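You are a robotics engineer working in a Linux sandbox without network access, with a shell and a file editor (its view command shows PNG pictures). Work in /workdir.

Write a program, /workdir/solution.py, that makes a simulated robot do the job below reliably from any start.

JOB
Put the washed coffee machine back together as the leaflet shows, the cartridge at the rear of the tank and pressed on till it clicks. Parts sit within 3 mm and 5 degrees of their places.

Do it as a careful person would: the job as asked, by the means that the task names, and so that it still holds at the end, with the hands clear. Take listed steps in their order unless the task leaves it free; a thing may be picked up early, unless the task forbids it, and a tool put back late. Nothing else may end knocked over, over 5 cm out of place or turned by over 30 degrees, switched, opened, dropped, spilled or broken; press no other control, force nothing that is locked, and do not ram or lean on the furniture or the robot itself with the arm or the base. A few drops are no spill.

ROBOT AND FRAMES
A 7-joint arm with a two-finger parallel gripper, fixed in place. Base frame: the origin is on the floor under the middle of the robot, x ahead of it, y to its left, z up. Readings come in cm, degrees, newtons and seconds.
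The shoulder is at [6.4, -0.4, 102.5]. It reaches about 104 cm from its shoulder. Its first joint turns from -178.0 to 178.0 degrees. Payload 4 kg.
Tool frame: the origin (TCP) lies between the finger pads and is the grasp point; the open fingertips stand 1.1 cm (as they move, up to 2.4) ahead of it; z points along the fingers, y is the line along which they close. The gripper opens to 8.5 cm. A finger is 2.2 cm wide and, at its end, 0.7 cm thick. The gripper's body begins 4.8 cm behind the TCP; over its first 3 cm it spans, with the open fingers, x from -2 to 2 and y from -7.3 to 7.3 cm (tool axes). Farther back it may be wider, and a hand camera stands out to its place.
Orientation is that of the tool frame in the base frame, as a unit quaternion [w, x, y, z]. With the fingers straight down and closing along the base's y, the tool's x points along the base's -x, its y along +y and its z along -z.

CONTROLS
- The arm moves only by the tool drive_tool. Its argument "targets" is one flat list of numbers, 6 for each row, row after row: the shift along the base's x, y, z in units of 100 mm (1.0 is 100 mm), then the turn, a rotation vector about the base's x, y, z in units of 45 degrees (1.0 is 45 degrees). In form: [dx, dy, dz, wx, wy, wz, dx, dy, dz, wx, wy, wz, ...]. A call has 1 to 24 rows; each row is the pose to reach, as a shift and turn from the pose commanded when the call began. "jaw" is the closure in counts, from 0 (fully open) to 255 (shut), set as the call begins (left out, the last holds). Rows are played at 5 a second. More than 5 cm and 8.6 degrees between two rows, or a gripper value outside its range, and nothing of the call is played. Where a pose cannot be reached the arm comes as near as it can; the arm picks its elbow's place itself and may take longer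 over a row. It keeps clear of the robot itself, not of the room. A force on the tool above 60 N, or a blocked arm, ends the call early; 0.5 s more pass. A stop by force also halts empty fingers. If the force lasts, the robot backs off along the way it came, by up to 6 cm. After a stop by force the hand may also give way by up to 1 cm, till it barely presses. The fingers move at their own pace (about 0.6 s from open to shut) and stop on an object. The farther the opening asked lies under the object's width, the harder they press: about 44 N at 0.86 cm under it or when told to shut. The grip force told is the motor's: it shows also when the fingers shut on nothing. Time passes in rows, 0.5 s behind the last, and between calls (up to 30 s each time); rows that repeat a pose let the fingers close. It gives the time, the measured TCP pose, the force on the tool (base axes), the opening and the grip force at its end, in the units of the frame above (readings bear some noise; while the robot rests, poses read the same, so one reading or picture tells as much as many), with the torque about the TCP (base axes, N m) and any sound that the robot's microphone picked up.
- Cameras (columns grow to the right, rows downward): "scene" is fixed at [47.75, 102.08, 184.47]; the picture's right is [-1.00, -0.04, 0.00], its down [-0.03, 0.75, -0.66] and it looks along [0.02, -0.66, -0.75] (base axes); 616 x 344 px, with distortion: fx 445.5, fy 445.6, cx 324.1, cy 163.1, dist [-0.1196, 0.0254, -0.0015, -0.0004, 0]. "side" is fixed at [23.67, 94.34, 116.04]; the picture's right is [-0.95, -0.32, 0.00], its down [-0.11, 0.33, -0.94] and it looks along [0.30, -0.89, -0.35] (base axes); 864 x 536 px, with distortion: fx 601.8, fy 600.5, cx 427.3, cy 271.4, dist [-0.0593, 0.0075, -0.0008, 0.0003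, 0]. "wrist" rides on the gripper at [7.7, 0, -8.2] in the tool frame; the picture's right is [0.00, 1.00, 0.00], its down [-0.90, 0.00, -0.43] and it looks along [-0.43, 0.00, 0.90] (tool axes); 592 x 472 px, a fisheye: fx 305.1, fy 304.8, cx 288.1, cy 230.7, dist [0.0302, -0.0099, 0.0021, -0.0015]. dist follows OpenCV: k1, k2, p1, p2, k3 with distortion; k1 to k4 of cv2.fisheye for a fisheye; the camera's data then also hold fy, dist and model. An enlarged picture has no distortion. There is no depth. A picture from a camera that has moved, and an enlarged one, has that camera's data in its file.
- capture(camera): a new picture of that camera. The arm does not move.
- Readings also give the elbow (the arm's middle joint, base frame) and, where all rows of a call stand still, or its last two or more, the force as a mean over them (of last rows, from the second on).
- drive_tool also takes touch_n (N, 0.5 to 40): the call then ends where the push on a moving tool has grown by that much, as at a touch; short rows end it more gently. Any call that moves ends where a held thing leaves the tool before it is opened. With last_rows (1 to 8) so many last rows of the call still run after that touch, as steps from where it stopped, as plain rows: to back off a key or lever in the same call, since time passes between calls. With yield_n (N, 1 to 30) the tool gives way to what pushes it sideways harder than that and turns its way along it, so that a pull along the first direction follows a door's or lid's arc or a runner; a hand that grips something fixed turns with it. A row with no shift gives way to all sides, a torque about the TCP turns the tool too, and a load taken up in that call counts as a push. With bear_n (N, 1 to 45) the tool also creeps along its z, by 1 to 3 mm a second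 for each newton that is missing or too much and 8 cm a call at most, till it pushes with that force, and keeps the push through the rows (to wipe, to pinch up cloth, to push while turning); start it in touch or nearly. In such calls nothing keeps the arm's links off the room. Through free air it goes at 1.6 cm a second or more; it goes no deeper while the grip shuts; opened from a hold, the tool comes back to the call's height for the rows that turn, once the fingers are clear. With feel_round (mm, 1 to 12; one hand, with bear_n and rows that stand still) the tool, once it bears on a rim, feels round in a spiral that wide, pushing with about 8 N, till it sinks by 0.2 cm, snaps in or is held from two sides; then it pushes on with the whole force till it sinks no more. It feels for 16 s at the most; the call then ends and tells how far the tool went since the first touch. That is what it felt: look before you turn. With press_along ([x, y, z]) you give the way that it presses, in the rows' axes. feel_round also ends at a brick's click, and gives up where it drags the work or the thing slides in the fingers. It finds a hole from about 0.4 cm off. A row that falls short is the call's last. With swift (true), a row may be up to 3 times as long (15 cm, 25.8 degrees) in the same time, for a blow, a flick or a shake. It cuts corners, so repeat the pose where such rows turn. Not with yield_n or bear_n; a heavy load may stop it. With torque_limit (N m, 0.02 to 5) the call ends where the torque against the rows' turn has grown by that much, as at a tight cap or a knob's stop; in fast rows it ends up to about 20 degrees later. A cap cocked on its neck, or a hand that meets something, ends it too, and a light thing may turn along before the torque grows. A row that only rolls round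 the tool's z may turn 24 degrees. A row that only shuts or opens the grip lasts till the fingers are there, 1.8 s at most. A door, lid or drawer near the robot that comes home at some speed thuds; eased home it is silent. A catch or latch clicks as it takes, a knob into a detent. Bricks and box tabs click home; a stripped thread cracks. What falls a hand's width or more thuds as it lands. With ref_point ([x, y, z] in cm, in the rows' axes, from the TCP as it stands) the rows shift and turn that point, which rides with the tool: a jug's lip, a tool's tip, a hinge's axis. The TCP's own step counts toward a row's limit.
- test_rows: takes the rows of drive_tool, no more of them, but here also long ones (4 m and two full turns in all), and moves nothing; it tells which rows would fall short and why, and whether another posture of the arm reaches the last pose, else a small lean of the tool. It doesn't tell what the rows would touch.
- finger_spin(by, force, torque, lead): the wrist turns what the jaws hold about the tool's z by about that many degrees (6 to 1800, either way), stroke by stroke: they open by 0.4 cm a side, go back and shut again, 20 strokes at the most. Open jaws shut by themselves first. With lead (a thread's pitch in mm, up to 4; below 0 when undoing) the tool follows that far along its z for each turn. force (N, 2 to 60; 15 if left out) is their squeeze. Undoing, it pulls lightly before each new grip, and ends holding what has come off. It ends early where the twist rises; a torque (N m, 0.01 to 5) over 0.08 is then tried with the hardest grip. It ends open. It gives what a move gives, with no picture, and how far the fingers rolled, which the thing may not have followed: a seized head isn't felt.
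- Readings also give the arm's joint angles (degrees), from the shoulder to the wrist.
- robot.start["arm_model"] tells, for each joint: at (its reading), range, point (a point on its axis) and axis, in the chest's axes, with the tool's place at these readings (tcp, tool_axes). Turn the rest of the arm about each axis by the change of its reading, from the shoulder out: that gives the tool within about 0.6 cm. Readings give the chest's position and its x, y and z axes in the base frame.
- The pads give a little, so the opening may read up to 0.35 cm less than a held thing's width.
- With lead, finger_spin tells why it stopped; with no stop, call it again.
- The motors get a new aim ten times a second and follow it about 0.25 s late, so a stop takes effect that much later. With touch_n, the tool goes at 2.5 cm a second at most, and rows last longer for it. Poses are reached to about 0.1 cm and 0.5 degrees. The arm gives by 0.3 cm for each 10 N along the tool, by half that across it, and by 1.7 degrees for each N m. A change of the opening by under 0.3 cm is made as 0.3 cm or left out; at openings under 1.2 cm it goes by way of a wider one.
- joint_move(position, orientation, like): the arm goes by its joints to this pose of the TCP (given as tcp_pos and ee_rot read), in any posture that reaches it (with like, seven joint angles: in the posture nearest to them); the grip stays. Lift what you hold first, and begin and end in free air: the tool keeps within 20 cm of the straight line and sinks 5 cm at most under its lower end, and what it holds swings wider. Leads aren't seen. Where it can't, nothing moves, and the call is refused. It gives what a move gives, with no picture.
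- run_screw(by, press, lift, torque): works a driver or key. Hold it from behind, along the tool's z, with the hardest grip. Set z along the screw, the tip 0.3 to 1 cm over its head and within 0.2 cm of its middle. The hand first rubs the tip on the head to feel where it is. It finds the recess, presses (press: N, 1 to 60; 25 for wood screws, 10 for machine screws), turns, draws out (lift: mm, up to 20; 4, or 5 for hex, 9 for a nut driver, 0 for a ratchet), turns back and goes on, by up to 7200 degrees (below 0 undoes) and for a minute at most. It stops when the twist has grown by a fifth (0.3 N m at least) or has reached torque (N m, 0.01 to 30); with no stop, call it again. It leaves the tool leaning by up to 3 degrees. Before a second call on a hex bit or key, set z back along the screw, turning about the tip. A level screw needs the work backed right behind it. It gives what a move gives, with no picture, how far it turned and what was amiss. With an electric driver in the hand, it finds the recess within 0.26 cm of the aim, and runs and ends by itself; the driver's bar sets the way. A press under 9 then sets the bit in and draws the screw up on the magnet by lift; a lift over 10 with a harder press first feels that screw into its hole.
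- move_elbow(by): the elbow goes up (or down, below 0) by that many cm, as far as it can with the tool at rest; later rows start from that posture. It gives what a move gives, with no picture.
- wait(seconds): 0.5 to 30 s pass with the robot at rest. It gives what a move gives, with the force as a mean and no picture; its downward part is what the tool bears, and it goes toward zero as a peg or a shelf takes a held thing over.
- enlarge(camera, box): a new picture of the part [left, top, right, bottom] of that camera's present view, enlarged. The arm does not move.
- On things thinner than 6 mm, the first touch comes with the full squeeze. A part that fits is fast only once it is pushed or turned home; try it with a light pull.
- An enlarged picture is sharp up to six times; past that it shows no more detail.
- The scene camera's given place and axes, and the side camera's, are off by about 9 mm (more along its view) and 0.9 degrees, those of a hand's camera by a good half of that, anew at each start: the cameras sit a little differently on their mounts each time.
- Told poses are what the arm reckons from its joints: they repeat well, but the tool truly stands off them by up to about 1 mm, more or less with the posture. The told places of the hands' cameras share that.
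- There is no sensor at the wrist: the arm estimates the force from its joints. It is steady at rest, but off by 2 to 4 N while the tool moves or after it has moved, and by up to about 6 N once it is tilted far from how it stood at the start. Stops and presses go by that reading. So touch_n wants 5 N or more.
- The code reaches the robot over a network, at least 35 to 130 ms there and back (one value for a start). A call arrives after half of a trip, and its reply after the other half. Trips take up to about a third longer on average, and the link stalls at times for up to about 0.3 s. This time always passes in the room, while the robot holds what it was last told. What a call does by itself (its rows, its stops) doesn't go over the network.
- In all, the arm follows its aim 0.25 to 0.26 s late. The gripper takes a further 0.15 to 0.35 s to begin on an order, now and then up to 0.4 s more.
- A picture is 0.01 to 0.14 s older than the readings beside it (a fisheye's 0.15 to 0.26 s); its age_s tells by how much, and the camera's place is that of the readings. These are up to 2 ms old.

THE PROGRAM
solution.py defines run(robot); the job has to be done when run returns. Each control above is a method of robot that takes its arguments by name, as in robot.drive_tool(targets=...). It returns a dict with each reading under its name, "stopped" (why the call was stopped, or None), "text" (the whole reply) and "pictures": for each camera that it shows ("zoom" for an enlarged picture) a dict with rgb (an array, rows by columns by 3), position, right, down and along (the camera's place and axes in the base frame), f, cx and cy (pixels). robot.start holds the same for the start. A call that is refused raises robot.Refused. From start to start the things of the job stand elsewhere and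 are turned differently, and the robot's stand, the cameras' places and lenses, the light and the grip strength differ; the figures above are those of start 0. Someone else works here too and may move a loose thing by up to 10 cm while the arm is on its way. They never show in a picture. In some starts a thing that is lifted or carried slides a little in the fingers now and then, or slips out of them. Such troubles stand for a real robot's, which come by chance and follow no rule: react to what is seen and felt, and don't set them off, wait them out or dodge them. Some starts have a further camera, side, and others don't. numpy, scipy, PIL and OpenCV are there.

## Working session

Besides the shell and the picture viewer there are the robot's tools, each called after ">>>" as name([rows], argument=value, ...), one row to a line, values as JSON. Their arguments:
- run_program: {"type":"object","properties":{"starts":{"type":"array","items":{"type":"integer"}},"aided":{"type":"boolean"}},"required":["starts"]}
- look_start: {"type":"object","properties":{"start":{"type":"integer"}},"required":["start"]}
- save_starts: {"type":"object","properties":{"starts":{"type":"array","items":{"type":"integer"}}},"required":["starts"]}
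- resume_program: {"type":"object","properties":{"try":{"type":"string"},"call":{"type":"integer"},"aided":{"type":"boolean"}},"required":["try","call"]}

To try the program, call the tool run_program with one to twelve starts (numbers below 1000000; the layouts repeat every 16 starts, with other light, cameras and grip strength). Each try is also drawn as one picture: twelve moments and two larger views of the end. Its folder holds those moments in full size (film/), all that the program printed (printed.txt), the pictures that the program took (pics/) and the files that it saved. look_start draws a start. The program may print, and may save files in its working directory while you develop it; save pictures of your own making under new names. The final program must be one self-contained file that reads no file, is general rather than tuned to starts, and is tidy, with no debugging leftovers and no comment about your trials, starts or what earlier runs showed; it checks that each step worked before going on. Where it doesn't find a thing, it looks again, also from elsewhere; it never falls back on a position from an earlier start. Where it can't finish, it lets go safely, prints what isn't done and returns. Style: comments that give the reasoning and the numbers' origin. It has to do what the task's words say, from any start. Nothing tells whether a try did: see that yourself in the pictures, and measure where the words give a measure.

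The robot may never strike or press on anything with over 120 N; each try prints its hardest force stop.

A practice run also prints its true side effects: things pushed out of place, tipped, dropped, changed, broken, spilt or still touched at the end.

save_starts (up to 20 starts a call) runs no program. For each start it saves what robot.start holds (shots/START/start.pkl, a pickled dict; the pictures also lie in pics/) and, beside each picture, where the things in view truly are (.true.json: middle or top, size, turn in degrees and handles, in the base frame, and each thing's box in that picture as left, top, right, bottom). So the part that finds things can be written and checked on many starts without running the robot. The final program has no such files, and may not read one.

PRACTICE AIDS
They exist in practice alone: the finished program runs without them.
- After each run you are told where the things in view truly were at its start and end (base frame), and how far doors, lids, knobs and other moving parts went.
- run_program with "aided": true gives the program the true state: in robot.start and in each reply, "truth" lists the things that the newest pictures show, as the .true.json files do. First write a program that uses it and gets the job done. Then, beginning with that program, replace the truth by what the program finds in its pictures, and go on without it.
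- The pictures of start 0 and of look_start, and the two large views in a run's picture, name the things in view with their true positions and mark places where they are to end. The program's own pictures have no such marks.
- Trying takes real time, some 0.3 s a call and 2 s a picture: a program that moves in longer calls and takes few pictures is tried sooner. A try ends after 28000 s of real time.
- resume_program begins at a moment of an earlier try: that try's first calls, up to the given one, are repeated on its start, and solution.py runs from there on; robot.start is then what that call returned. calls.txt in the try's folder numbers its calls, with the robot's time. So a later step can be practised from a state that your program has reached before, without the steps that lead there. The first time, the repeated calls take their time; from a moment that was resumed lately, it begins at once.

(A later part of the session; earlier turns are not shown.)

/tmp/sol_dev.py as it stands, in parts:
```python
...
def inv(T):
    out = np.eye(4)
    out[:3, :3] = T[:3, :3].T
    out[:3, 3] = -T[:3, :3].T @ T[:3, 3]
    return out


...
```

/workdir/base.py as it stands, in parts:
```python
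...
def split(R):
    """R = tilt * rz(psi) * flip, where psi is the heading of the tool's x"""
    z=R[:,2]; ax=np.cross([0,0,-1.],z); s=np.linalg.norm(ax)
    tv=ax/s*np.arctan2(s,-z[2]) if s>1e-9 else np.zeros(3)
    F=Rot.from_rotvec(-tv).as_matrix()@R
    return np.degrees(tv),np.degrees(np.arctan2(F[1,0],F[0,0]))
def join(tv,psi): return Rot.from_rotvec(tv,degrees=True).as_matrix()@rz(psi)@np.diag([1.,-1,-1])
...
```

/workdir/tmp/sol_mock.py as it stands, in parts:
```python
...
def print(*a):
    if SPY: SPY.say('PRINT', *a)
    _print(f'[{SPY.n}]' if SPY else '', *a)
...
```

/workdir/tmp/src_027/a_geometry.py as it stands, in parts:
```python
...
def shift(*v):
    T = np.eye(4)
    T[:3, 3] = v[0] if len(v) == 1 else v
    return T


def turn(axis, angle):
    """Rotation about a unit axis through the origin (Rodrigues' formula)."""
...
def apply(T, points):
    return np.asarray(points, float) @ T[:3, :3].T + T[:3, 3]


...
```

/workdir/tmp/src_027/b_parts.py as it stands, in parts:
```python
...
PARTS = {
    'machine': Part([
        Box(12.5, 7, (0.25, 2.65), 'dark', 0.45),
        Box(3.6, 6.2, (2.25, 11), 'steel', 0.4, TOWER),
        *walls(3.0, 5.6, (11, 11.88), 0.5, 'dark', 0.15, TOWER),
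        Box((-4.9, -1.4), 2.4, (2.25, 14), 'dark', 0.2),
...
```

>>> run_program(starts=[2000,2001,2002,2003,2004,2005,2006,2007,2008,2015])

```text
start 2000: the program ran to its end; ended at 888 s after 485 calls; force stops 0; side effects: none; picture: runs/027_start2000/film.png
truly, at the start (base frame, cm): coffee machine middle [64.1, 0.5, 82.5], turned -98.0 degrees; water tank middle [76.9, 21.0, 79.0], turned -115.0 degrees; riser pipe middle [48.5, 34.5, 80.2], turned -90.0 degrees; tank lid middle [66.4, 38.0, 75.2], turned -22.0 degrees; coffee jug middle [72.1, -21.5, 78.0], turned -87.0 degrees; jug lid middle [70.2, -44.0, 75.1], turned -160.0 degrees; mixing tube middle [48.5, 27.5, 78.6], turned -90.0 degrees; basket bracket middle [44.3, -12.1, 75.4], turned 141.0 degrees; filter basket middle [46.5, -34.7, 77.0], turned 117.0 degrees; mesh filter middle [60.3, -22.6, 76.3], turned 79.0 degrees; basket lid middle [59.0, -33.5, 75.8], turned -90.0 degrees; outlet arm middle [48.2, 7.6, 75.2], turned 88.0 degrees; coffee scoop middle [53.7, 46.4, 74.9], turned -43.0 degrees; filter cartridge middle [57.3, 23.6, 75.3], turned 75.0 degrees; drying block middle [48.5, 27.5, 75.6], turned -90.0 degrees
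truly, at the end (base frame, cm): coffee machine middle [64.1, 0.5, 82.5], turned -98.0 degrees; water tank middle [65.3, 9.0, 90.0], turned -98.0 degrees; riser pipe middle [65.3, 9.0, 91.2], turned -99.0 degrees; tank lid middle [65.4, 9.0, 95.6], turned -98.0 degrees; coffee jug middle [63.1, -6.3, 80.6], turned -98.0 degrees; jug lid middle [63.3, -4.5, 85.0], turned 149.0 degrees; mixing tube middle [63.3, -4.5, 82.8], turned 80.0 degrees; basket bracket middle [63.7, -2.0, 89.3], turned -98.0 degrees; filter basket middle [63.4, -4.3, 90.2], turned -143.0 degrees; mesh filter middle [63.4, -4.2, 90.0], turned 98.0 degrees; basket lid middle [63.4, -4.3, 94.5], turned -25.0 degrees; outlet arm middle [64.4, 2.4, 97.0], turned -98.0 degrees; coffee scoop middle [59.2, 3.5, 81.2], turned -99.0 degrees; filter cartridge middle [68.6, 8.5, 89.8], turned 178.0 degrees; drying block middle [48.4, 27.5, 75.6], turned -90.0 degrees
truly, parts that move: microwave start button slides from 0 (shut) to 2 (open) mm: -0 at the start, -0 to -0 on the way, -0 at the end
The coffee machine is together again.

start 2001: the program ran to its end; ended at 1238 s after 651 calls; force stops 0; side effects: none; picture: runs/027_start2001/film.png
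truly, at the start (base frame, cm): coffee machine middle [68.8, 2.3, 82.5], turned -96.0 degrees; water tank middle [67.3, 22.6, 79.0], turned -90.0 degrees; riser pipe middle [53.5, 34.5, 80.2], turned -90.0 degrees; tank lid middle [81.0, 28.3, 75.2], turned 31.0 degrees; coffee jug middle [74.2, -25.2, 78.0], turned -87.0 degrees; jug lid middle [74.7, -41.6, 75.1], turned -76.0 degrees; mixing tube middle [53.5, 27.5, 78.6], turned -90.0 degrees; basket bracket middle [50.4, -11.5, 75.4], turned 165.0 degrees; filter basket middle [50.9, -25.0, 77.0], turned -78.0 degrees; mesh filter middle [63.7, -18.9, 76.3], turned -89.0 degrees; basket lid middle [55.7, -39.3, 75.8], turned 5.0 degrees; outlet arm middle [53.9, 4.6, 75.2], turned 107.0 degrees; coffee scoop middle [57.6, 35.6, 74.9], turned 17.0 degrees; filter cartridge middle [62.8, 41.8, 75.3], turned 93.0 degrees; drying block middle [53.5, 27.5, 75.6], turned -90.0 degrees
truly, at the end (base frame, cm): coffee machine middle [68.8, 2.3, 82.5], turned -96.0 degrees; water tank middle [69.7, 10.8, 90.0], turned -97.0 degrees; riser pipe middle [69.6, 10.8, 91.2], turned -127.0 degrees; tank lid middle [69.7, 10.8, 95.6], turned -97.0 degrees; coffee jug middle [68.0, -4.7, 80.6], turned -97.0 degrees; jug lid middle [68.2, -2.7, 85.0], turned 20.0 degrees; mixing tube middle [68.3, -2.7, 82.8], turned -82.0 degrees; basket bracket middle [68.5, -0.3, 89.3], turned -96.0 degrees; filter basket middle [68.2, -2.6, 90.2], turned -101.0 degrees; mesh filter middle [68.2, -2.6, 90.0], turned 73.0 degrees; basket lid middle [68.3, -2.6, 94.5], turned 137.0 degrees; outlet arm middle [69.0, 4.1, 97.0], turned -96.0 degrees; coffee scoop middle [63.8, 5.1, 81.2], turned -97.0 degrees; filter cartridge middle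 [72.9, 10.4, 89.8], turned 140.0 degrees; drying block middle [53.4, 27.5, 75.6], turned -90.0 degrees
truly, parts that move: microwave start button slides from 0 (shut) to 2 (open) mm: -0 at the start, -0 to -0 on the way, -0 at the end
Trying again: the basket lid has slipped out of the fingers.
Trying again: the scoop has slipped out of the fingers.
The coffee machine is together again.

start 2002: the program ran to its end; ended at 1059 s after 573 calls; force stops 0; side effects: none; picture: runs/027_start2002/film.png
truly, at the start (base frame, cm): coffee machine middle [55.3, 1.0, 82.5], turned -75.0 degrees; water tank middle [75.4, 14.0, 79.0], turned -128.0 degrees; riser pipe middle [46.8, 35.7, 80.2], turned -102.0 degrees; tank lid middle [70.0, 25.4, 75.2], turned -94.0 degrees; coffee jug middle [60.9, -26.1, 78.0], turned -105.0 degrees; jug lid middle [63.7, -40.3, 75.1], turned -98.0 degrees; mixing tube middle [45.4, 28.8, 78.6], turned -102.0 degrees; basket bracket middle [38.0, -12.1, 75.4], turned -90.0 degrees; filter basket middle [36.0, -26.7, 77.0], turned 63.0 degrees; mesh filter middle [48.2, -21.9, 76.3], turned -85.0 degrees; basket lid middle [45.7, -44.0, 75.8], turned 172.0 degrees; outlet arm middle [37.3, 5.0, 75.2], turned 130.0 degrees; coffee scoop middle [33.7, 38.7, 74.9], turned 60.0 degrees; filter cartridge middle [52.8, 51.3, 75.3], turned -121.0 degrees; drying block middle [45.4, 28.8, 75.6], turned -102.0 degrees
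truly, at the end (base frame, cm): coffee machine middle [55.3, 1.0, 82.5], turned -75.0 degrees; water tank middle [53.1, 9.2, 90.0], turned -75.0 degrees; riser pipe middle [53.1, 9.1, 91.2], turned 104.0 degrees; tank lid middle [53.2, 9.1, 95.6], turned -75.0 degrees; coffee jug middle [57.1, -5.7, 80.6], turned -76.0 degrees; jug lid middle [56.6, -3.9, 85.0], turned -42.0 degrees; mixing tube middle [56.6, -3.9, 82.8], turned 90.0 degrees; basket bracket middle [56.0, -1.5, 89.3], turned -75.0 degrees; filter basket middle [56.6, -3.8, 90.2], turned 138.0 degrees; mesh filter middle [56.6, -3.8, 90.0], turned -39.0 degrees; basket lid middle [56.6, -3.9, 94.5], turned 10.0 degrees; outlet arm middle [54.9, 2.5, 97.0], turned -75.0 degrees; coffee scoop middle [49.7, 1.8, 81.2], turned -76.0 degrees; filter cartridge middle [56.2, 10.0, 89.8], turned 88.0 degrees; drying block middle [45.4, 28.8, 75.6], turned -102.0 degrees
truly, parts that move: microwave start button slides from 0 (shut) to 2 (open) mm: -0 at the start, -0 to -0 on the way, -0 at the end
Trying again: the cartridge has slipped out of the fingers.
Trying again: the scoop has slipped out of the fingers.
The coffee machine is together again.

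start 2003: the program ran to its end; ended at 998 s after 559 calls; force stops 0; side effects: none; picture: runs/027_start2003/film.png
truly, at the start (base frame, cm): coffee machine middle [69.2, 29.6, 82.5], turned -41.0 degrees; water tank middle [58.2, 47.9, 79.0], turned -60.0 degrees; riser pipe middle [29.5, 34.4, 80.2], turned -49.0 degrees; tank lid middle [47.3, 55.0, 75.2], turned -109.0 degrees; coffee jug middle [86.3, 11.6, 78.0], turned -52.0 degrees; jug lid middle [98.2, 5.9, 75.1], turned 136.0 degrees; mixing tube middle [34.2, 29.2, 78.6], turned -49.0 degrees; basket bracket middle [60.1, 4.7, 75.4], turned -45.0 degrees; filter basket middle [71.7, -7.2, 77.0], turned -40.0 degrees; mesh filter middle [67.1, 11.3, 76.3], turned -46.0 degrees; basket lid middle [88.8, -10.7, 75.8], turned -68.0 degrees; outlet arm middle [52.6, 21.8, 75.2], turned -41.0 degrees; coffee scoop middle [47.2, 11.9, 74.9], turned -31.0 degrees; filter cartridge middle [46.2, 39.3, 75.3], turned 59.0 degrees; microwave start button middle [14.2, 79.1, 95.9], slid to -0.0 (shut 0.0, open 0.2); drying block middle [34.2, 29.2, 75.6], turned -49.0 degrees
truly, at the end (base frame, cm): coffee machine middle [69.2, 29.6, 82.5], turned -41.0 degrees; water tank middle [62.7, 35.1, 90.0], turned -41.0 degrees; riser pipe middle [62.7, 35.1, 91.2], turned 4.0 degrees; tank lid middle [62.7, 35.2, 95.6], turned -41.0 degrees; coffee jug middle [74.4, 25.0, 80.6], turned -40.0 degrees; jug lid middle [73.0, 26.3, 85.0], turned -132.0 degrees; mixing tube middle [73.0, 26.3, 82.8], turned -34.0 degrees; basket bracket middle [71.2, 27.9, 89.3], turned -41.0 degrees; filter basket middle [72.9, 26.4, 90.2], turned -18.0 degrees; mesh filter middle [72.9, 26.3, 90.0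], turned 59.0 degrees; basket lid middle [72.9, 26.4, 94.5], turned -49.0 degrees; outlet arm middle [67.8, 30.8, 97.0], turned -41.0 degrees; coffee scoop middle [64.2, 27.0, 81.2], turned -41.0 degrees; filter cartridge middle [64.8, 37.5, 89.8], turned -178.0 degrees; drying block middle [34.2, 29.1, 75.6], turned -48.0 degrees
truly, parts that move: microwave start button slides from 0 (shut) to 2 (open) mm: -0 at the start, -0 to -0 on the way, -0 at the end
Trying again: the cartridge has slipped out of the fingers.
The coffee machine is together again.

start 2004: the program ran to its end; ended at 1310 s after 674 calls; force stops 0; side effects: none; picture: runs/027_start2004/film.png
truly, at the start (base frame, cm): coffee machine middle [68.0, 15.1, 82.5], turned -95.0 degrees; water tank middle [66.5, 40.1, 79.0], turned -86.0 degrees; riser pipe middle [46.9, 47.5, 80.2], turned -95.0 degrees; tank lid middle [67.2, 52.3, 75.2], turned -22.0 degrees; coffee jug middle [71.0, -6.4, 78.0], turned -90.0 degrees; jug lid middle [72.2, -24.0, 75.1], turned 141.0 degrees; mixing tube middle [46.4, 40.5, 78.6], turned -95.0 degrees; basket bracket middle [48.0, 1.4, 75.4], turned -88.0 degrees; filter basket middle [46.2, -16.8, 77.0], turned -128.0 degrees; mesh filter middle [58.5, -6.0, 76.3], turned -103.0 degrees; basket lid middle [59.5, -18.1, 75.8], turned -81.0 degrees; outlet arm middle [50.1, 18.6, 75.2], turned -62.0 degrees; coffee scoop middle [51.0, 46.5, 75.0], turned -11.0 degrees; filter cartridge middle [49.6, 62.5, 75.3], turned 122.0 degrees; drying block middle [46.4, 40.5, 75.6], turned -95.0 degrees
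truly, at the end (base frame, cm): coffee machine middle [68.0, 15.1, 82.5], turned -95.0 degrees; water tank middle [68.7, 23.6, 90.0], turned -95.0 degrees; riser pipe middle [68.7, 23.6, 91.2], turned 175.0 degrees; tank lid middle [68.7, 23.6, 95.6], turned -95.0 degrees; coffee jug middle [67.4, 8.2, 80.6], turned -95.0 degrees; jug lid middle [67.6, 10.2, 85.0], turned 177.0 degrees; mixing tube middle [67.6, 10.2, 82.8], turned -81.0 degrees; basket bracket middle [67.8, 12.5, 89.3], turned -95.0 degrees; filter basket middle [67.6, 10.2, 90.2], turned -81.0 degrees; mesh filter middle [67.6, 10.1, 90.0], turned 47.0 degrees; basket lid middle [67.5, 10.2, 94.5], turned 130.0 degrees; outlet arm middle [68.1, 16.9, 97.0], turned -95.0 degrees; coffee scoop middle [63.0, 17.7, 81.2], turned -96.0 degrees; filter cartridge middle [71.9, 23.3, 89.8], turned 52.0 degrees
truly, parts that move: microwave start button slides from 0 (shut) to 2 (open) mm: -0 at the start, -0 to -0 on the way, -0 at the end
Trying again: the cartridge has slipped out of the fingers.
Trying again: the cartridge has slipped out of the fingers.
Trying again: the basket lid is not where it was.
The coffee machine is together again.

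start 2005: the program ran to its end; ended at 925 s after 493 calls; force stops 0; side effects: none; picture: runs/027_start2005/film.png
truly, at the start (base frame, cm): coffee machine middle [54.5, 1.5, 82.5], turned -90.0 degrees; water tank middle [61.8, 20.2, 79.0], turned 82.0 degrees; riser pipe middle [36.3, 34.7, 80.2], turned -93.0 degrees; tank lid middle [68.9, 32.4, 75.2], turned 2.0 degrees; coffee jug middle [62.4, -20.2, 78.0], turned -93.0 degrees; jug lid middle [62.5, -33.7, 75.1], turned -101.0 degrees; mixing tube middle [36.0, 27.8, 78.6], turned -93.0 degrees; basket bracket middle [41.3, -12.5, 75.4], turned -87.0 degrees; filter basket middle [37.2, -38.5, 77.0], turned 12.0 degrees; mesh filter middle [67.1, -47.3, 76.3], turned -128.0 degrees; basket lid middle [49.9, -28.6, 75.8], turned -77.0 degrees; outlet arm middle [37.9, 6.5, 75.2], turned -15.0 degrees; coffee scoop middle [66.6, 3.0, 74.9], turned 23.0 degrees; filter cartridge middle [46.9, 23.0, 75.3], turned 79.0 degrees; drying block middle [36.0, 27.8, 75.6], turned -93.0 degrees
truly, at the end (base frame, cm): coffee machine middle [54.5, 1.5, 82.5], turned -90.0 degrees; water tank middle [54.5, 10.1, 90.0], turned -90.0 degrees; riser pipe middle [54.5, 10.1, 91.2], turned -90.0 degrees; tank lid middle [54.5, 10.0, 95.6], turned -90.0 degrees; coffee jug middle [54.4, -5.4, 80.6], turned -90.0 degrees; jug lid middle [54.5, -3.4, 85.0], turned 49.0 degrees; mixing tube middle [54.6, -3.4, 82.8], turned -90.0 degrees; basket bracket middle [54.5, -1.1, 89.3], turned -90.0 degrees; filter basket middle [54.5, -3.4, 90.2], turned 101.0 degrees; mesh filter middle [54.5, -3.4, 90.0], turned -8.0 degrees; basket lid middle [54.6, -3.4, 94.5], turned 102.0 degrees; outlet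 arm middle [54.5, 3.3, 97.0], turned -90.0 degrees; coffee scoop middle [49.3, 3.7, 81.2], turned -91.0 degrees; filter cartridge middle [57.7, 10.1, 89.7], turned -174.0 degrees; drying block middle [35.9, 27.8, 75.6], turned -93.0 degrees
The coffee machine is together again.

start 2006: the program ran to its end; ended at 1087 s after 583 calls; force stops 0; side effects: none; picture: runs/027_start2006/film.png
truly, at the start (base frame, cm): coffee machine middle [67.3, 10.4, 82.5], turned 92.0 degrees; water tank middle [83.9, 12.7, 79.0], turned -13.0 degrees; riser pipe middle [49.9, 41.8, 80.2], turned -96.0 degrees; tank lid middle [86.4, 30.0, 75.2], turned -83.0 degrees; coffee jug middle [75.8, -11.3, 78.0], turned -78.0 degrees; jug lid middle [67.5, -42.5, 75.1], turned -105.0 degrees; mixing tube middle [49.2, 34.8, 78.6], turned -96.0 degrees; basket bracket middle [54.0, -11.6, 75.4], turned -92.0 degrees; filter basket middle [49.6, -31.3, 77.0], turned 144.0 degrees; mesh filter middle [64.2, -9.7, 76.3], turned 85.0 degrees; basket lid middle [67.5, -25.7, 75.8], turned 170.0 degrees; outlet arm middle [51.5, 10.5, 75.2], turned -134.0 degrees; coffee scoop middle [54.0, 20.8, 74.9], turned -62.0 degrees; filter cartridge middle [64.6, 35.7, 75.3], turned 75.0 degrees
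truly, at the end (base frame, cm): coffee machine middle [67.3, 10.4, 82.5], turned 92.0 degrees; water tank middle [67.6, 2.0, 90.0], turned 92.0 degrees; riser pipe middle [67.5, 2.0, 91.2], turned 167.0 degrees; tank lid middle [67.6, 2.0, 95.6], turned -88.0 degrees; coffee jug middle [67.2, 17.4, 80.6], turned 92.0 degrees; jug lid middle [67.4, 15.4, 85.0], turned -140.0 degrees; mixing tube middle [67.3, 15.4, 82.8], turned -118.0 degrees; basket bracket middle [67.2, 13.0, 89.3], turned 92.0 degrees; filter basket middle [67.2, 15.3, 90.2], turned 178.0 degrees; mesh filter middle [67.2, 15.4, 90.0], turned 137.0 degrees; basket lid middle [67.1, 15.5, 94.5], turned -129.0 degrees; outlet arm middle [67.3, 8.8, 97.0], turned 91.0 degrees; coffee scoop middle [72.7, 8.4, 81.3], turned 90.0 degrees; filter cartridge middle [64.4, 1.9, 89.8], turned -159.0 degrees; drying block middle [49.2, 34.8, 75.6], turned -96.0 degrees; leaflet middle [96.1, -17.1, 87.3], turned -90.0 degrees
truly, parts that move: microwave start button slides from 0 (shut) to 2 (open) mm: -0 at the start, -0 to -0 on the way, -0 at the end
Trying again: the jug is not where it was.
The jug lid doesn't sit well and is set right.
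The outlet arm doesn't sit well and is set right.
The coffee machine is together again.

start 2007: the program ran to its end; ended at 886 s after 490 calls; force stops 0; side effects: none; picture: runs/027_start2007/film.png
truly, at the start (base frame, cm): coffee machine middle [50.3, 38.7, 82.5], turned -34.0 degrees; water tank middle [40.1, 59.4, 79.0], turned -155.0 degrees; riser pipe middle [15.1, 52.1, 80.2], turned -46.0 degrees; tank lid middle [27.6, 74.7, 75.2], turned 67.0 degrees; coffee jug middle [75.7, 29.1, 78.0], turned -43.0 degrees; jug lid middle [87.2, 16.7, 75.1], turned 92.0 degrees; mixing tube middle [20.0, 47.0, 78.6], turned -46.0 degrees; basket bracket middle [47.7, 16.2, 75.4], turned -49.0 degrees; filter basket middle [57.8, 2.3, 77.0], turned 85.0 degrees; mesh filter middle [64.9, 22.6, 76.3], turned 127.0 degrees; basket lid middle [74.7, 7.5, 75.8], turned -110.0 degrees; outlet arm middle [31.0, 27.3, 75.2], turned 137.0 degrees; coffee scoop middle [33.8, 31.9, 74.9], turned -133.0 degrees; filter cartridge middle [21.9, 58.7, 75.3], turned -112.0 degrees; drying block middle [20.0, 47.0, 75.6], turned -46.0 degrees
truly, at the end (base frame, cm): coffee machine middle [50.3, 38.7, 82.5], turned -34.0 degrees; water tank middle [43.3, 43.6, 90.0], turned -34.0 degrees; riser pipe middle [43.3, 43.6, 91.2], turned 146.0 degrees; tank lid middle [43.3, 43.5, 95.6], turned -34.0 degrees; coffee jug middle [56.1, 34.9, 80.6], turned -34.0 degrees; jug lid middle [54.5, 35.9, 85.0], turned 145.0 degrees; mixing tube middle [54.5, 35.9, 82.8], turned 130.0 degrees; basket bracket middle [52.5, 37.3, 89.3], turned -34.0 degrees; filter basket middle [54.4, 36.0, 90.2], turned -57.0 degrees; mesh filter middle [54.3, 36.0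, 90.0], turned 171.0 degrees; basket lid middle [54.4, 36.0, 94.5], turned -117.0 degrees; outlet arm middle [48.9, 39.7, 97.0], turned -34.0 degrees; coffee scoop middle [45.6, 35.7, 81.2], turned -36.0 degrees; filter cartridge middle [45.1, 46.2, 89.7], turned -148.0 degrees; drying block middle [19.9, 47.0, 75.6], turned -46.0 degrees
truly, parts that move: microwave start button slides from 0 (shut) to 2 (open) mm: -0 at the start, -0 to -0 on the way, -0 at the end
The coffee machine is together again.

start 2008: the program ran to its end; ended at 960 s after 522 calls; force stops 0; side effects: none; picture: runs/027_start2008/film.png
truly, at the start (base frame, cm): coffee machine middle [61.1, 0.8, 82.5], turned -74.0 degrees; water tank middle [59.5, 23.9, 79.0], turned -176.0 degrees; riser pipe middle [44.8, 22.8, 80.2], turned -85.0 degrees; tank lid middle [75.7, 34.5, 75.2], turned -146.0 degrees; coffee jug middle [65.9, -22.5, 78.0], turned -94.0 degrees; jug lid middle [66.0, -35.0, 75.1], turned -90.0 degrees; mixing tube middle [45.4, 15.9, 78.6], turned -85.0 degrees; basket bracket middle [42.3, -3.2, 75.4], turned -91.0 degrees; filter basket middle [38.8, -26.5, 77.0], turned 29.0 degrees; mesh filter middle [61.4, -49.7, 76.3], turned 155.0 degrees; basket lid middle [53.1, -37.1, 75.8], turned -68.0 degrees; outlet arm middle [51.2, 44.0, 75.2], turned 120.0 degrees; coffee scoop middle [38.9, 39.9, 74.9], turned 151.0 degrees; filter cartridge middle [40.4, 33.2, 75.3], turned -104.0 degrees; leaflet middle [83.9, -25.9, 87.3], turned -88.0 degrees
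truly, at the end (base frame, cm): coffee machine middle [61.1, 0.8, 82.5], turned -74.0 degrees; water tank middle [58.7, 9.0, 90.0], turned -74.0 degrees; riser pipe middle [58.7, 8.9, 91.2], turned -73.0 degrees; tank lid middle [58.7, 8.9, 95.6], turned 106.0 degrees; coffee jug middle [62.8, -5.9, 80.6], turned -75.0 degrees; jug lid middle [62.3, -3.9, 85.0], turned 46.0 degrees; mixing tube middle [62.3, -3.9, 82.8], turned -104.0 degrees; basket bracket middle [61.8, -1.7, 89.3], turned -74.0 degrees; filter basket middle [62.4, -3.9, 90.2], turned 110.0 degrees; mesh filter middle [62.5, -4.0, 90.0], turned 124.0 degrees; basket lid middle [62.4, -4.0, 94.5], turned 162.0 degrees; outlet arm middle [60.5, 2.4, 97.0], turned -74.0 degrees; coffee scoop middle [55.5, 1.5, 81.2], turned -75.0 degrees; filter cartridge middle [61.8, 9.9, 89.8], turned -145.0 degrees; drying block middle [45.3, 15.8, 75.6], turned -85.0 degrees
truly, parts that move: microwave start button slides from 0 (shut) to 2 (open) mm: -0 at the start, -0 to -0 on the way, -0 at the end
The basket lid doesn't sit well and is set right.
The coffee machine is together again.

start 2015: the program ran to its end; ended at 1214 s after 582 calls; force stops 0; side effects: none; picture: runs/027_start2015/film.png
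truly, at the start (base frame, cm): coffee machine middle [79.1, 17.0, 82.5], turned -1.0 degrees; water tank middle [65.7, 32.5, 79.0], turned -149.0 degrees; riser pipe middle [50.7, 38.3, 80.2], turned -95.0 degrees; tank lid middle [71.3, 50.3, 75.2], turned -40.0 degrees; coffee jug middle [70.8, -20.9, 78.0], turned -67.0 degrees; jug lid middle [74.4, -40.6, 75.1], turned -56.0 degrees; mixing tube middle [50.1, 31.3, 78.6], turned -95.0 degrees; basket bracket middle [65.5, -0.7, 75.4], turned 20.0 degrees; filter basket middle [43.8, -12.1, 77.0], turned 35.0 degrees; mesh filter middle [57.5, -15.0, 76.3], turned -103.0 degrees; basket lid middle [52.7, -38.3, 75.8], turned 56.0 degrees; outlet arm middle [53.5, 8.3, 75.2], turned -98.0 degrees; coffee scoop middle [40.4, 20.0, 74.9], turned -49.0 degrees; filter cartridge middle [56.1, 51.5, 75.3], turned 101.0 degrees
truly, at the end (base frame, cm): coffee machine middle [79.1, 17.0, 82.5], turned -1.0 degrees; water tank middle [70.5, 17.1, 90.0], turned -1.0 degrees; riser pipe middle [70.5, 17.1, 91.2], turned 179.0 degrees; tank lid middle [70.5, 17.1, 95.6], turned -1.0 degrees; coffee jug middle [86.0, 16.8, 80.6], turned -1.0 degrees; jug lid middle [84.0, 16.9, 85.0], turned 47.0 degrees; mixing tube middle [84.0, 16.9, 82.8], turned -61.0 degrees; basket bracket middle [81.7, 17.0, 89.3], turned -1.0 degrees; filter basket middle [84.0, 16.9, 90.2], turned -12.0 degrees; mesh filter middle [84.0, 16.9, 90.0], turned -131.0 degrees; basket lid middle [84.0, 16.9, 94.5], turned 56.0 degrees; outlet arm middle [77.3, 17.0, 97.0], turned -1.0 degrees; coffee scoop middle [76.8, 11.8, 81.2], turned -1.0 degrees; filter cartridge middle [70.6, 20.3, 89.8], turned 34.0 degrees; drying block middle [50.1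, 31.3, 75.6], turned -95.0 degrees
truly, parts that move: microwave start button slides from 0 (shut) to 2 (open) mm: -0 at the start, -0 to -0 on the way, -0 at the end
The coffee machine is together again.
```

```bash
cd /workdir && ls runs/027_start2000 && cat runs/027_start2000/printed.txt && ls runs/027_start2000/pics | wc -l && sed -n '/def verdict/,/^def [a-z]/p' dev/spy.py dev/truthpose.py | head -60; cat dev/truthpose.py | head -50
```

```text
calls.txt
film
film.png
pics
printed.txt
solution.py
The coffee machine is together again.
316
def verdict():
    """true end places against the seats (needs aided)"""
    if not SPY.things: return ''
    for cam in ('wrist', 'scene'): SPY.capture(camera=cam)
    T = {TRUTH_NAMES.get(k): t for k, t in SPY.things.items()}
    m = T['machine']; M = shift(m['centre']) @ turn(Z, m['yaw']) @ shift(-PARTS['machine'].model.middle - [0, 0.2, -0.125]); out = []
    for n in ORDER:
        p = PARTS[n]; t = T.get(n)
        if t is None: out.append(n + ' ?'); continue
        d = apply(inv(M), t['centre']) - apply(p.seat, p.model.middle); k = p.turns
        yaw = (t['yaw'] - m['yaw'] + 180 / k) % (360 / k) - 180 / k if k else 0
        if np.linalg.norm(d) > 0.22 or abs(yaw) > 2.5 or t.get('tilt', 0) > 2: out.append(f"{n} {d} yaw {yaw:.0f} tilt {t.get('tilt')}")
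    return 'OFF: ' + '; '.join(out)
_print = print
def print(*a):
TRUTH_NAMES = {'coffee machine': 'machine', 'water tank': 'tank', 'riser pipe': 'pipe', 'tank lid': 'tank lid', 'coffee jug': 'jug', 'jug lid': 'jug lid',
  'mixing tube': 'tube', 'basket bracket': 'bracket', 'filter basket': 'basket', 'mesh filter': 'mesh', 'basket lid': 'basket lid', 'outlet arm': 'outlet arm',
  'coffee scoop': 'scoop', 'filter cartridge': 'cartridge', 'drying block': 'block', 'leaflet': 'leaflet'}
def truth_poses(things):
    out = {}
    for t in things:
        n = TRUTH_NAMES.get(t['name'])
        if n is None: continue
        R = turn(Z, t['yaw'])
        if n == 'cartridge': R = R @ turn(Y, t['tilt'])
        if n == 'scoop': R = R @ turn(X, t['tilt'])
        out[n] = shift(t['centre']) @ R @ shift(-PARTS[n].model.middle)
    if 'block' not in out and 'tube' in out: out['block'] = out['tube'] @ shift(0, 0, -.4)
    return out
```

View /workdir/runs/027_start2006/film.png

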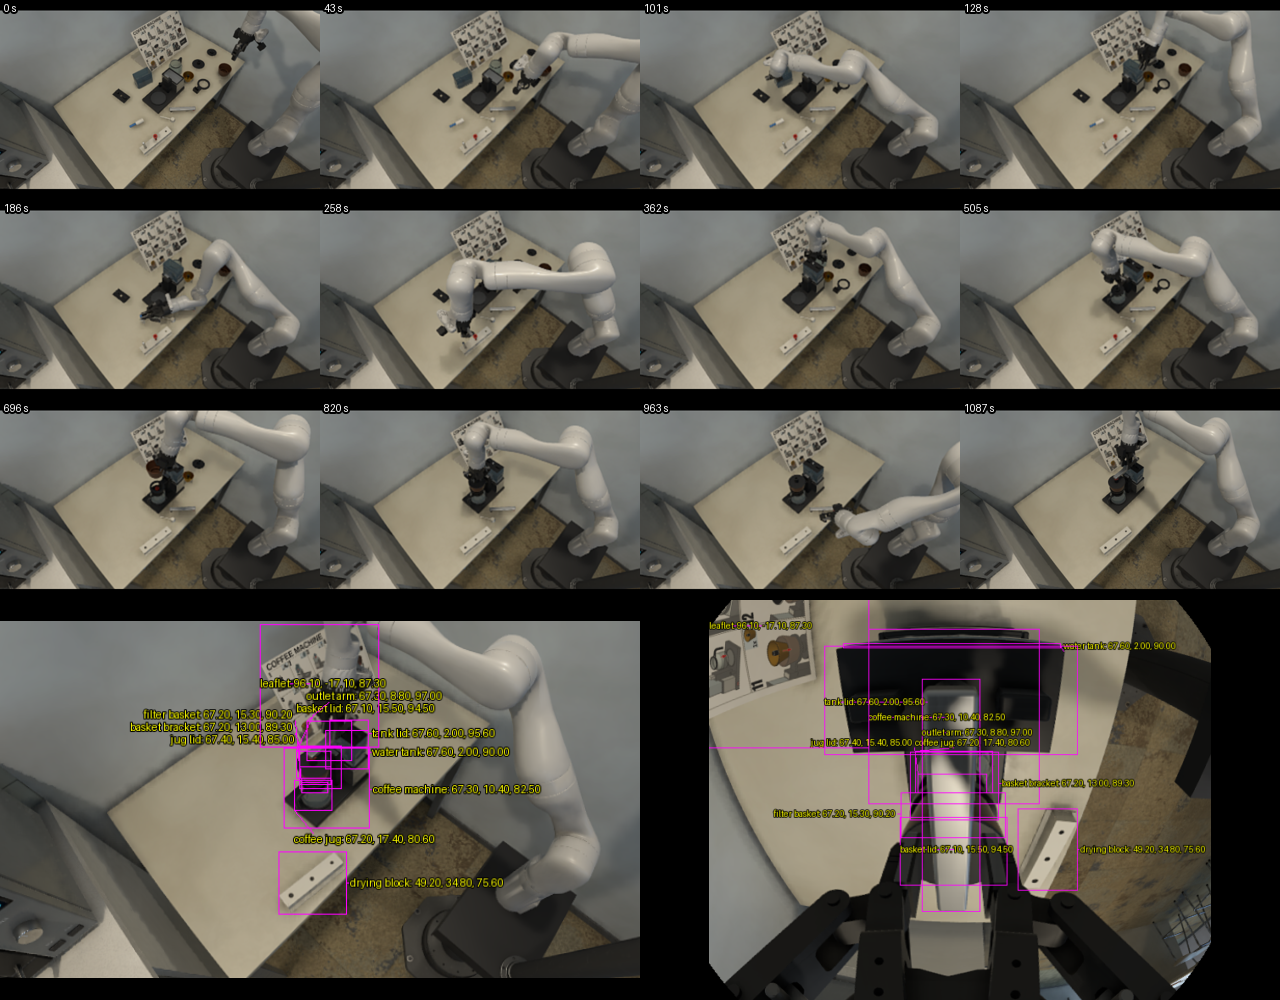

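```bash
cd /workdir && cat > dev/verd.py <<'EOF'
"""verd.py FILE: lines 'start | machine x y yaw | 13 parts x y z yaw in the order of the run's report'"""
import sys; sys.path.insert(0,'/workdir/src')
from b_parts import *
np.set_printoptions(precision=2,suppress=True)
N=['tank','pipe','tank lid','jug','jug lid','tube','bracket','basket','mesh','basket lid','outlet arm','scoop','cartridge']
rows={n:[] for n in N}
for line in open(sys.argv[1]):
    s,m,*ps=[np.array(x.split(),float) for x in line.split('|')]
    M=shift(m[0],m[1],82.5)@turn(Z,m[2])@shift(-PARTS['machine'].model.middle-[0,.2,-.125]); w=[]
    for n,t in zip(N,ps):
        p=PARTS[n]; d=apply(inv(M),t[:3])-apply(p.seat,p.model.middle); k=p.turns
        yaw=(t[3]-m[2]+180/k)%(360/k)-180/k if k and len(t)>3 else 0
        rows[n].append([*d,yaw]); w.append((np.linalg.norm(d),n,d,yaw))
    w.sort(key=lambda x:-x[0]); print(int(s[0]),'; '.join(f'{n} {f:.2f} {d}' for f,n,d,y in w[:3]),'| max yaw',max(abs(x[3]) for x in w))
for n in N: print(f'{n:11}','mean',np.mean(rows[n],0),'sd',np.std(rows[n],0))
EOF
cat > tmp/v027.txt <<'EOF'
2000|64.1 0.5 -98|65.3 9.0 90.0 -98|65.3 9.0 91.2|65.4 9.0 95.6 -98|63.1 -6.3 80.6 -98|63.3 -4.5 85.0|63.3 -4.5 82.8|63.7 -2.0 89.3 -98|63.4 -4.3 90.2|63.4 -4.2 90.0|63.4 -4.3 94.5|64.4 2.4 97.0 -98|59.2 3.5 81.2 -99|68.6 8.5 89.8
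2001|68.8 2.3 -96|69.7 10.8 90.0 -97|69.6 10.8 91.2|69.7 10.8 95.6 -97|68.0 -4.7 80.6 -97|68.2 -2.7 85.0|68.3 -2.7 82.8|68.5 -0.3 89.3 -96|68.2 -2.6 90.2|68.2 -2.6 90.0|68.3 -2.6 94.5|69.0 4.1 97.0 -96|63.8 5.1 81.2 -97|72.9 10.4 89.8
2002|55.3 1.0 -75|53.1 9.2 90.0 -75|53.1 9.1 91.2|53.2 9.1 95.6 -75|57.1 -5.7 80.6 -76|56.6 -3.9 85.0|56.6 -3.9 82.8|56.0 -1.5 89.3 -75|56.6 -3.8 90.2|56.6 -3.8 90.0|56.6 -3.9 94.5|54.9 2.5 97.0 -75|49.7 1.8 81.2 -76|56.2 10.0 89.8
2003|69.2 29.6 -41|62.7 35.1 90.0 -41|62.7 35.1 91.2|62.7 35.2 95.6 -41|74.4 25.0 80.6 -40|73.0 26.3 85.0|73.0 26.3 82.8|71.2 27.9 89.3 -41|72.9 26.4 90.2|72.9 26.3 90.0|72.9 26.4 94.5|67.8 30.8 97.0 -41|64.2 27.0 81.2 -41|64.8 37.5 89.8
2004|68.0 15.1 -95|68.7 23.6 90.0 -95|68.7 23.6 91.2|68.7 23.6 95.6 -95|67.4 8.2 80.6 -95|67.6 10.2 85.0|67.6 10.2 82.8|67.8 12.5 89.3 -95|67.6 10.2 90.2|67.6 10.1 90.0|67.5 10.2 94.5|68.1 16.9 97.0 -95|63.0 17.7 81.2 -96|71.9 23.3 89.8
2005|54.5 1.5 -90|54.5 10.1 90.0 -90|54.5 10.1 91.2|54.5 10.0 95.6 -90|54.4 -5.4 80.6 -90|54.5 -3.4 85.0|54.6 -3.4 82.8|54.5 -1.1 89.3 -90|54.5 -3.4 90.2|54.5 -3.4 90.0|54.6 -3.4 94.5|54.5 3.3 97.0 -90|49.3 3.7 81.2 -91|57.7 10.1 89.7
2006|67.3 10.4 92|67.6 2.0 90.0 92|67.5 2.0 91.2|67.6 2.0 95.6 -88|67.2 17.4 80.6 92|67.4 15.4 85.0|67.3 15.4 82.8|67.2 13.0 89.3 92|67.2 15.3 90.2|67.2 15.4 90.0|67.1 15.5 94.5|67.3 8.8 97.0 91|72.7 8.4 81.3 90|64.4 1.9 89.8
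2007|50.3 38.7 -34|43.3 43.6 90.0 -34|43.3 43.6 91.2|43.3 43.5 95.6 -34|56.1 34.9 80.6 -34|54.5 35.9 85.0|54.5 35.9 82.8|52.5 37.3 89.3 -34|54.4 36.0 90.2|54.3 36.0 90.0|54.4 36.0 94.5|48.9 39.7 97.0 -34|45.6 35.7 81.2 -36|45.1 46.2 89.7
2008|61.1 0.8 -74|58.7 9.0 90.0 -74|58.7 8.9 91.2|58.7 8.9 95.6 106|62.8 -5.9 80.6 -75|62.3 -3.9 85.0|62.3 -3.9 82.8|61.8 -1.7 89.3 -74|62.4 -3.9 90.2|62.5 -4.0 90.0|62.4 -4.0 94.5|60.5 2.4 97.0 -74|55.5 1.5 81.2 -75|61.8 9.9 89.8
2015|79.1 17.0 -1|70.5 17.1 90.0 -1|70.5 17.1 91.2|70.5 17.1 95.6 -1|86.0 16.8 80.6 -1|84.0 16.9 85.0|84.0 16.9 82.8|81.7 17.0 89.3 -1|84.0 16.9 90.2|84.0 16.9 90.0|84.0 16.9 94.5|77.3 17.0 97.0 -1|76.8 11.8 81.2 -1|70.6 20.3 89.8
EOF
python3 dev/verd.py tmp/v027.txt; sed -n 1,140p src/b_parts.py
```

```text
2000 mesh 0.25 [-0.25 -0.04 -0.03]; outlet arm 0.20 [-0.17  0.03 -0.1 ]; cartridge 0.18 [-0.05  0.14  0.1 ] | max yaw 1.0
2001 jug 0.22 [ 0.21 -0.06 -0.03]; scoop 0.13 [-0.06 -0.07 -0.1 ]; basket 0.13 [-0.06 -0.08 -0.07] | max yaw 1.0
2002 outlet arm 0.22 [ 0.2  0.  -0.1]; basket lid 0.17 [ 0.17 -0.01 -0.03]; tank lid 0.16 [ 0.13  0.07 -0.07] | max yaw 1.0
2003 scoop 0.17 [ 0.13 -0.04 -0.1 ]; cartridge 0.16 [-0.   -0.12  0.1 ]; outlet arm 0.14 [-0.09 -0.01 -0.1 ] | max yaw 1.0
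2004 outlet arm 0.13 [-0.05 -0.06 -0.1 ]; basket 0.11 [-0.08  0.03 -0.07]; scoop 0.11 [ 0.05 -0.01 -0.1 ] | max yaw 1.0
2005 tube 0.14 [-0.1  0.1 -0. ]; jug 0.12 [ 0.07 -0.1  -0.03]; basket 0.12 [-0.1   0.   -0.07] | max yaw 1.0
2006 jug lid 0.27 [-0.01 -0.27  0.  ]; jug 0.22 [ 0.17 -0.14 -0.03]; basket lid 0.21 [ 0.2   0.02 -0.03] | max yaw 2.0
2007 mesh 0.18 [-0.17 -0.   -0.03]; tank 0.15 [-0.04  0.15  0.  ]; pipe 0.15 [-0.04  0.15  0.  ] | max yaw 2.0
2008 jug 0.23 [ 0.07 -0.21 -0.03]; jug lid 0.21 [-0.15 -0.14  0.  ]; tube 0.21 [-0.15 -0.14 -0.  ] | max yaw 1.0
2015 tank lid 0.13 [-0.1  -0.05 -0.07]; cartridge 0.12 [-0.06 -0.05  0.1 ]; basket 0.12 [-0.1  -0.01 -0.07] | max yaw 0.0
tank        mean [-0.04 -0.01  0.   -0.1 ] sd [0.06 0.06 0.   0.3 ]
pipe        mean [-0.02 -0.02  0.    0.  ] sd [0.07 0.08 0.   0.  ]
tank lid    mean [-0.01  0.   -0.07 -0.1 ] sd [0.08 0.06 0.   0.3 ]
jug         mean [ 0.1  -0.06 -0.03 -0.2 ] sd [0.05 0.08 0.   0.6 ]
jug lid     mean [-0.02 -0.06  0.    0.  ] sd [0.08 0.09 0.   0.  ]
tube        mean [-0.02 -0.03 -0.    0.  ] sd [0.08 0.08 0.   0.  ]
bracket     mean [ 0.    0.01 -0.09  0.  ] sd [0.02 0.03 0.   0.  ]
basket      mean [-0.09 -0.01 -0.07  0.  ] sd [0.03 0.04 0.   0.  ]
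mesh        mean [-0.07 -0.02 -0.03  0.  ] sd [0.08 0.04 0.   0.  ]
basket lid  mean [ 0.04  0.   -0.03  0.  ] sd [0.08 0.05 0.   0.  ]
outlet arm  mean [-0.01 -0.01 -0.1  -0.1 ] sd [0.11 0.05 0.   0.3 ]
scoop       mean [-0.   -0.03 -0.09 -1.  ] sd [0.06 0.05 0.03 0.63]
cartridge   mean [-0.01  0.01  0.08  0.  ] sd [0.06 0.07 0.04 0.  ]
from a_geometry import *


# ----------------------------------------------------------------------------------------
# The parts. All sizes were measured by laying these shapes over close-up pictures, to about
# half a millimetre. A part's z runs up from its underside as it sits in the machine. The
# machine's x runs from its tower to its hot plate; its front, with the switch, faces -y.
# ----------------------------------------------------------------------------------------
class Site:
    """A place to grip: the point between the pads, the line along which they close and the
    width there. `cost` is what it is worse by than the part's best site. `headroom` (cm) is kept
    free over the pads, where something stands out that they would twist the part by."""

    def __init__(self, point, across, width, cost=0.0, headroom=0.0):
        self.point, self.across, self.width = np.array(point, float), unit(across), width
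        self.cost, self.headroom = cost, headroom


class Part:
    """A model with what is needed to find, hold and fit it.

    downs:   roughly the directions (own axes) on which it can rest, the usual one first
    steady:  on how many of those it may be set down
    turns:   in how many turns about its z it is the same; 0 for a round part
    seat:    its place in the machine's frame
    carrier: the thing that it has to fit closely there
    guide:   a second thing that it has to fit, and that gives way to it
    depth:   how far it has to come straight down onto its seat
    rim:     how high over its seat it stops if it misses that
    fall:    how far it may slide by itself, if the hand has no room to go along
    play:    how far it can shift (cm), lean and turn (degrees) in its seat
    mark:    for a part whose ends look much alike, the colour that tells them apart
    loose:   whether it has room to be centred in its carrier after it has gone in
    """

    def __init__(self, solids, hull=None, downs=(-Z,), steady=1, turns=1, seat=(0, 0, 0), carrier='machine',
                 guide=None, depth=0.0, rim=None, fall=0.0, play=(0.1, 1, 1.5), mark=None, loose=False, sites=()):
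        self.model, self.turns, self.play, self.mark, self.sites = Model(solids, hull), turns, play, mark, sites
        self.seat, self.carrier, self.guide, self.steady, self.loose = shift(seat), carrier, guide, steady, loose
        self.depth, self.rim, self.fall = depth, rim or depth, fall
        self.rests = [self.rest(unit(down)) for down in downs]

    def rest(self, down):
        """Its pose on the face of its convex hull that is nearest to `down`."""
        normals = ConvexHull(self.model.points).equations[:, :3]
        down = normals[np.argmax(normals @ down)]
        axis = np.cross(down, -Z)
        return self.grounded(turn(unit(axis) if np.linalg.norm(axis) > 1e-6 else X, angle_between(down, -Z)))

    def grounded(self, pose):
        """The part, turned as in that pose, centred on the origin with its lowest point at no height."""
        points = apply(pose, self.model.points)
        middle = (points.min(0) + points.max(0)) / 2
        return shift(-middle[0], -middle[1], -points[:, 2].min()) @ pose

    def likenesses(self):
        """The turns about its z that leave it the same; every 15 degrees for a round part."""
        return np.array([turn(Z, a) for a in np.linspace(0, 360, self.turns or 24, endpoint=False)])


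def radial(angle):
    return turn(Z, angle)[:3, 0]


TOWER, POST, PLATE = shift(-8.5, 0, 0), shift(-3, 0, 0), shift(5, 0, 0)
SCOOP_SOCKET = shift(-2.2, -5.2, 0)
NOZZLE = 13.5 * X
BOWL = shift(0, 0, 7.7) @ turn(X, 90)
JUG_HANDLE = [(4.2, 0, 7.3), (6.6, 0, 7.31), (7.6, 0, 6.6), (7.69, 0, 5.5), (7.41, 0, 2.0)]
# The holes of the drying block. The tube's, once it is free, takes the scoop's handle with room to spare.
BLOCK_HOLES = {'pipe': shift(-7, 0, 0.4), 'tube': shift(0, 0, 0.4), 'scoop': shift(0, 0, 0.4)}
BLOCK_DEPTH = 2.8
# The leaflet is an A3 sheet that leans back, printed with five by three frames.
SHEET = shift(0, -7.5, 0.45) @ turn(X, 60)

PARTS = {
    'machine': Part([
        Box(12.5, 7, (0.25, 2.65), 'dark', 0.45),
        Box(3.6, 6.2, (2.25, 11), 'steel', 0.4, TOWER),
        *walls(3.0, 5.6, (11, 11.88), 0.5, 'dark', 0.15, TOWER),
        Box((-4.9, -1.4), 2.4, (2.25, 14), 'dark', 0.2),
        Box(0.7, 1.5, (13.6, 17), 'steel', 0.2, POST),
        ring(4.75, 5.3, 2.65, 3.1, 'dark', PLATE),
        Lathe([(0.46, 2.65), (0.9, 2.65), (0.9, 5.55), (0.55, 5.55), (0.46, 5.46)], 'dark', SCOOP_SOCKET),
        Box((-10, -7.8), (-7.4, -6.9), (0.7, 1.7), 'red', 0.1)]),
    # Of the block's three holes, which differ in size, the middle one looks the same from both ends.
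    'block': Part([
        Box(9.5, 3, (0, 0.42), 'white'), Box(9.5, 2, (0.3, 3.2), 'white'), rod(0.575, 3.1, 3.201, 'dark')], turns=2),
    'leaflet': Part(
        [Box((x - 4, x + 4), (y + 0.05, y + 8.67), (-0.1, 0), 'paper', 0, SHEET)
         for x in np.arange(-2, 3) * 8.1 for y in 0.75 + np.arange(3) * 8.72]
        + [Box(21, (0, 29.7), (-0.4, -0.05), 'paper', 0, SHEET)],
        hull=[Box(21, (-0.5, 29.7), (-1, 0.5), place=SHEET), Box(21, (0, 11), (0, 13))], downs=()),

    'tank': Part(
        [*walls(2.65, 5.25, (0, 10), 0.25, 'teal', 0.12), Box(2.7, 5.3, (0.01, 0.35), 'teal'),
         Lathe([(0.65, 0.35), (1.05, 0.35), (1.05, 2.5), (0.8, 2.5), (0.65, 2.35)], 'dark'),
         rod(0.6, 0.35, 1.2, 'white', 0.12, shift(0, 3.2, 0))],
        downs=(-Z, X, -X, Y, -Y, Z), seat=(-8.5, 0, 11), depth=0.9, play=(0.1, 0, 1), mark='white',
        sites=[Site((0, 0, 9.2), X, 5.8)]
        + [Site((0, y, z), X, 5.8, 1.0) for y in (-3.5, 3.5) for z in (9.2, 5, 1.5)]
        + [Site((0, y, 9.2), Y, 0.25, 2.5) for y in (-5.375, 5.375)]
        + [Site((x, 0, 9.2), X, 0.25, 2.5) for x in (-2.775, 2.775)]),
    'cartridge': Part(
        [Lathe([(0, 0), (1.3, 0), (1.3, 4.87), (1.11, 5.06), (0, 5.06)], 'white'),
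         Lathe([(0, 5.06), (0.65, 5.06), (0.65, 8.6), (0.55, 8.7), (0, 8.7)], 'blue')],
        downs=(X, -Z), steady=2, turns=0, seat=(-8.5, 3.2, 11.35), carrier='tank', depth=9.7, play=(0.03, 5, 0),
        sites=[Site((0, 0, 8.1), Y, 1.3), Site((0, 0, 6.8), Y, 1.3, 0.5),
               Site((0, 0, 4.2), Y, 2.6), Site((0, 0, 2.8), Y, 2.6)]),
    'pipe': Part(
        [rod(0.6, 0, 11.7, 'steel', 0.15)],
        downs=(X, -Z), turns=0, seat=(-8.5, 0, 11.35), carrier='tank', depth=9.7, rim=2.15, play=(0.05, 3, 0),
        sites=[Site((0, 0, 11), Y, 1.2), Site((0, 0, 8.5), Y, 1.2, 0.5), Site((0, 0, 6), Y, 1.2, 0.5)]),
    'tank lid': Part(
        [Box(2.9, 5.5, (0.55, 0.83), 'dark'), Box(2.52, 5.13, (0, 0.55), 'dark'),
         ring(0.73, 1.0, 0.55, 0.831, 'dark')]
        + [Box(0.58, (s * 2.23, s * 4.58), (0.6, 2.44), 'dark', 0.16) for s in (-1, 1)],
        downs=(-Z, Z, (0.57, 0, 0.82)), turns=2, seat=(-8.5, 0, 20.45), carrier='tank', guide='pipe',
        depth=2.7, rim=0.55, play=(0.13, 0, 1.5), loose=True,
        sites=[Site((0, 3.4, 2.0), X, 1.16), Site((0, 3.4, 2.0), Y, 2.35, 1.0),
               Site((0, 3.5, 0.69), X, 5.8, 3.0), Site((2.3, 0, 0.41), Z, 0.83, 3.0)]),
    'jug': Part(
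        [Lathe([(0, 0), (4.6, 0), (4.6, 5.16), (3.7, 7.15), (0, 7.15)], 'glass'),
         ring(3.63, 3.73, 7.19, 7.96, 'dark'), Box((3.7, 4.28), 0.58, (6.84, 7.87), 'dark')]
        + [rod(0.58, 0, np.linalg.norm(np.subtract(b, a)), 'dark', 0, along(a, b))
           for a, b in zip(JUG_HANDLE, JUG_HANDLE[1:])],
        downs=(-Z, Z, (0.52, 0.85, 0), (0.52, -0.85, 0)), seat=(5, 0, 2.65), depth=1.0, rim=0.45,
        play=(0.15, 0, 5),
        sites=[Site((0, 0, 7.65), radial(a), 7.46, abs(a - 90) / 100) for a in range(30, 151, 15)]
        + [Site((6.9, 0, 6.9), Y, 1.16, 3.0), Site((7.6, 0, 4), Y, 1.16, 3.0)]),
    'jug lid': Part(
        [Lathe([(0.56, 0), (3.09, 0), (3.09, 0.75), (3.8, 0.75), (3.8, 1.1), (1.6, 1.1), (1.6, 2.2),
                (0.72, 2.2), (0.56, 2.04)], 'dark')],
        downs=(-Z, Z, (0.45, 0, 0.89)), turns=0, seat=(5, 0, 9.9), depth=0.8, play=(0.4, 0, 0),
        sites=[Site((0, 0, 1.9), Y, 3.2), Site((0, 0, 0.92), Y, 7.6, 3.0), Site((3.0, 0, 0.55), Z, 1.1, 3.0)]),
    'tube': Part(
        [rod(0.49, 0, 7.56, 'red', 0.1),
         Lathe([(0.39, 7.56), (1.1, 7.56), (1.1, 8.5), (0.7, 8.5), (0.39, 8.23)], 'red')],
        downs=((1, 0, -0.08), Z, -Z), turns=0, seat=(5, 0, 4.55), carrier='jug lid', depth=7.6, fall=1.0,
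        loose=True,
```

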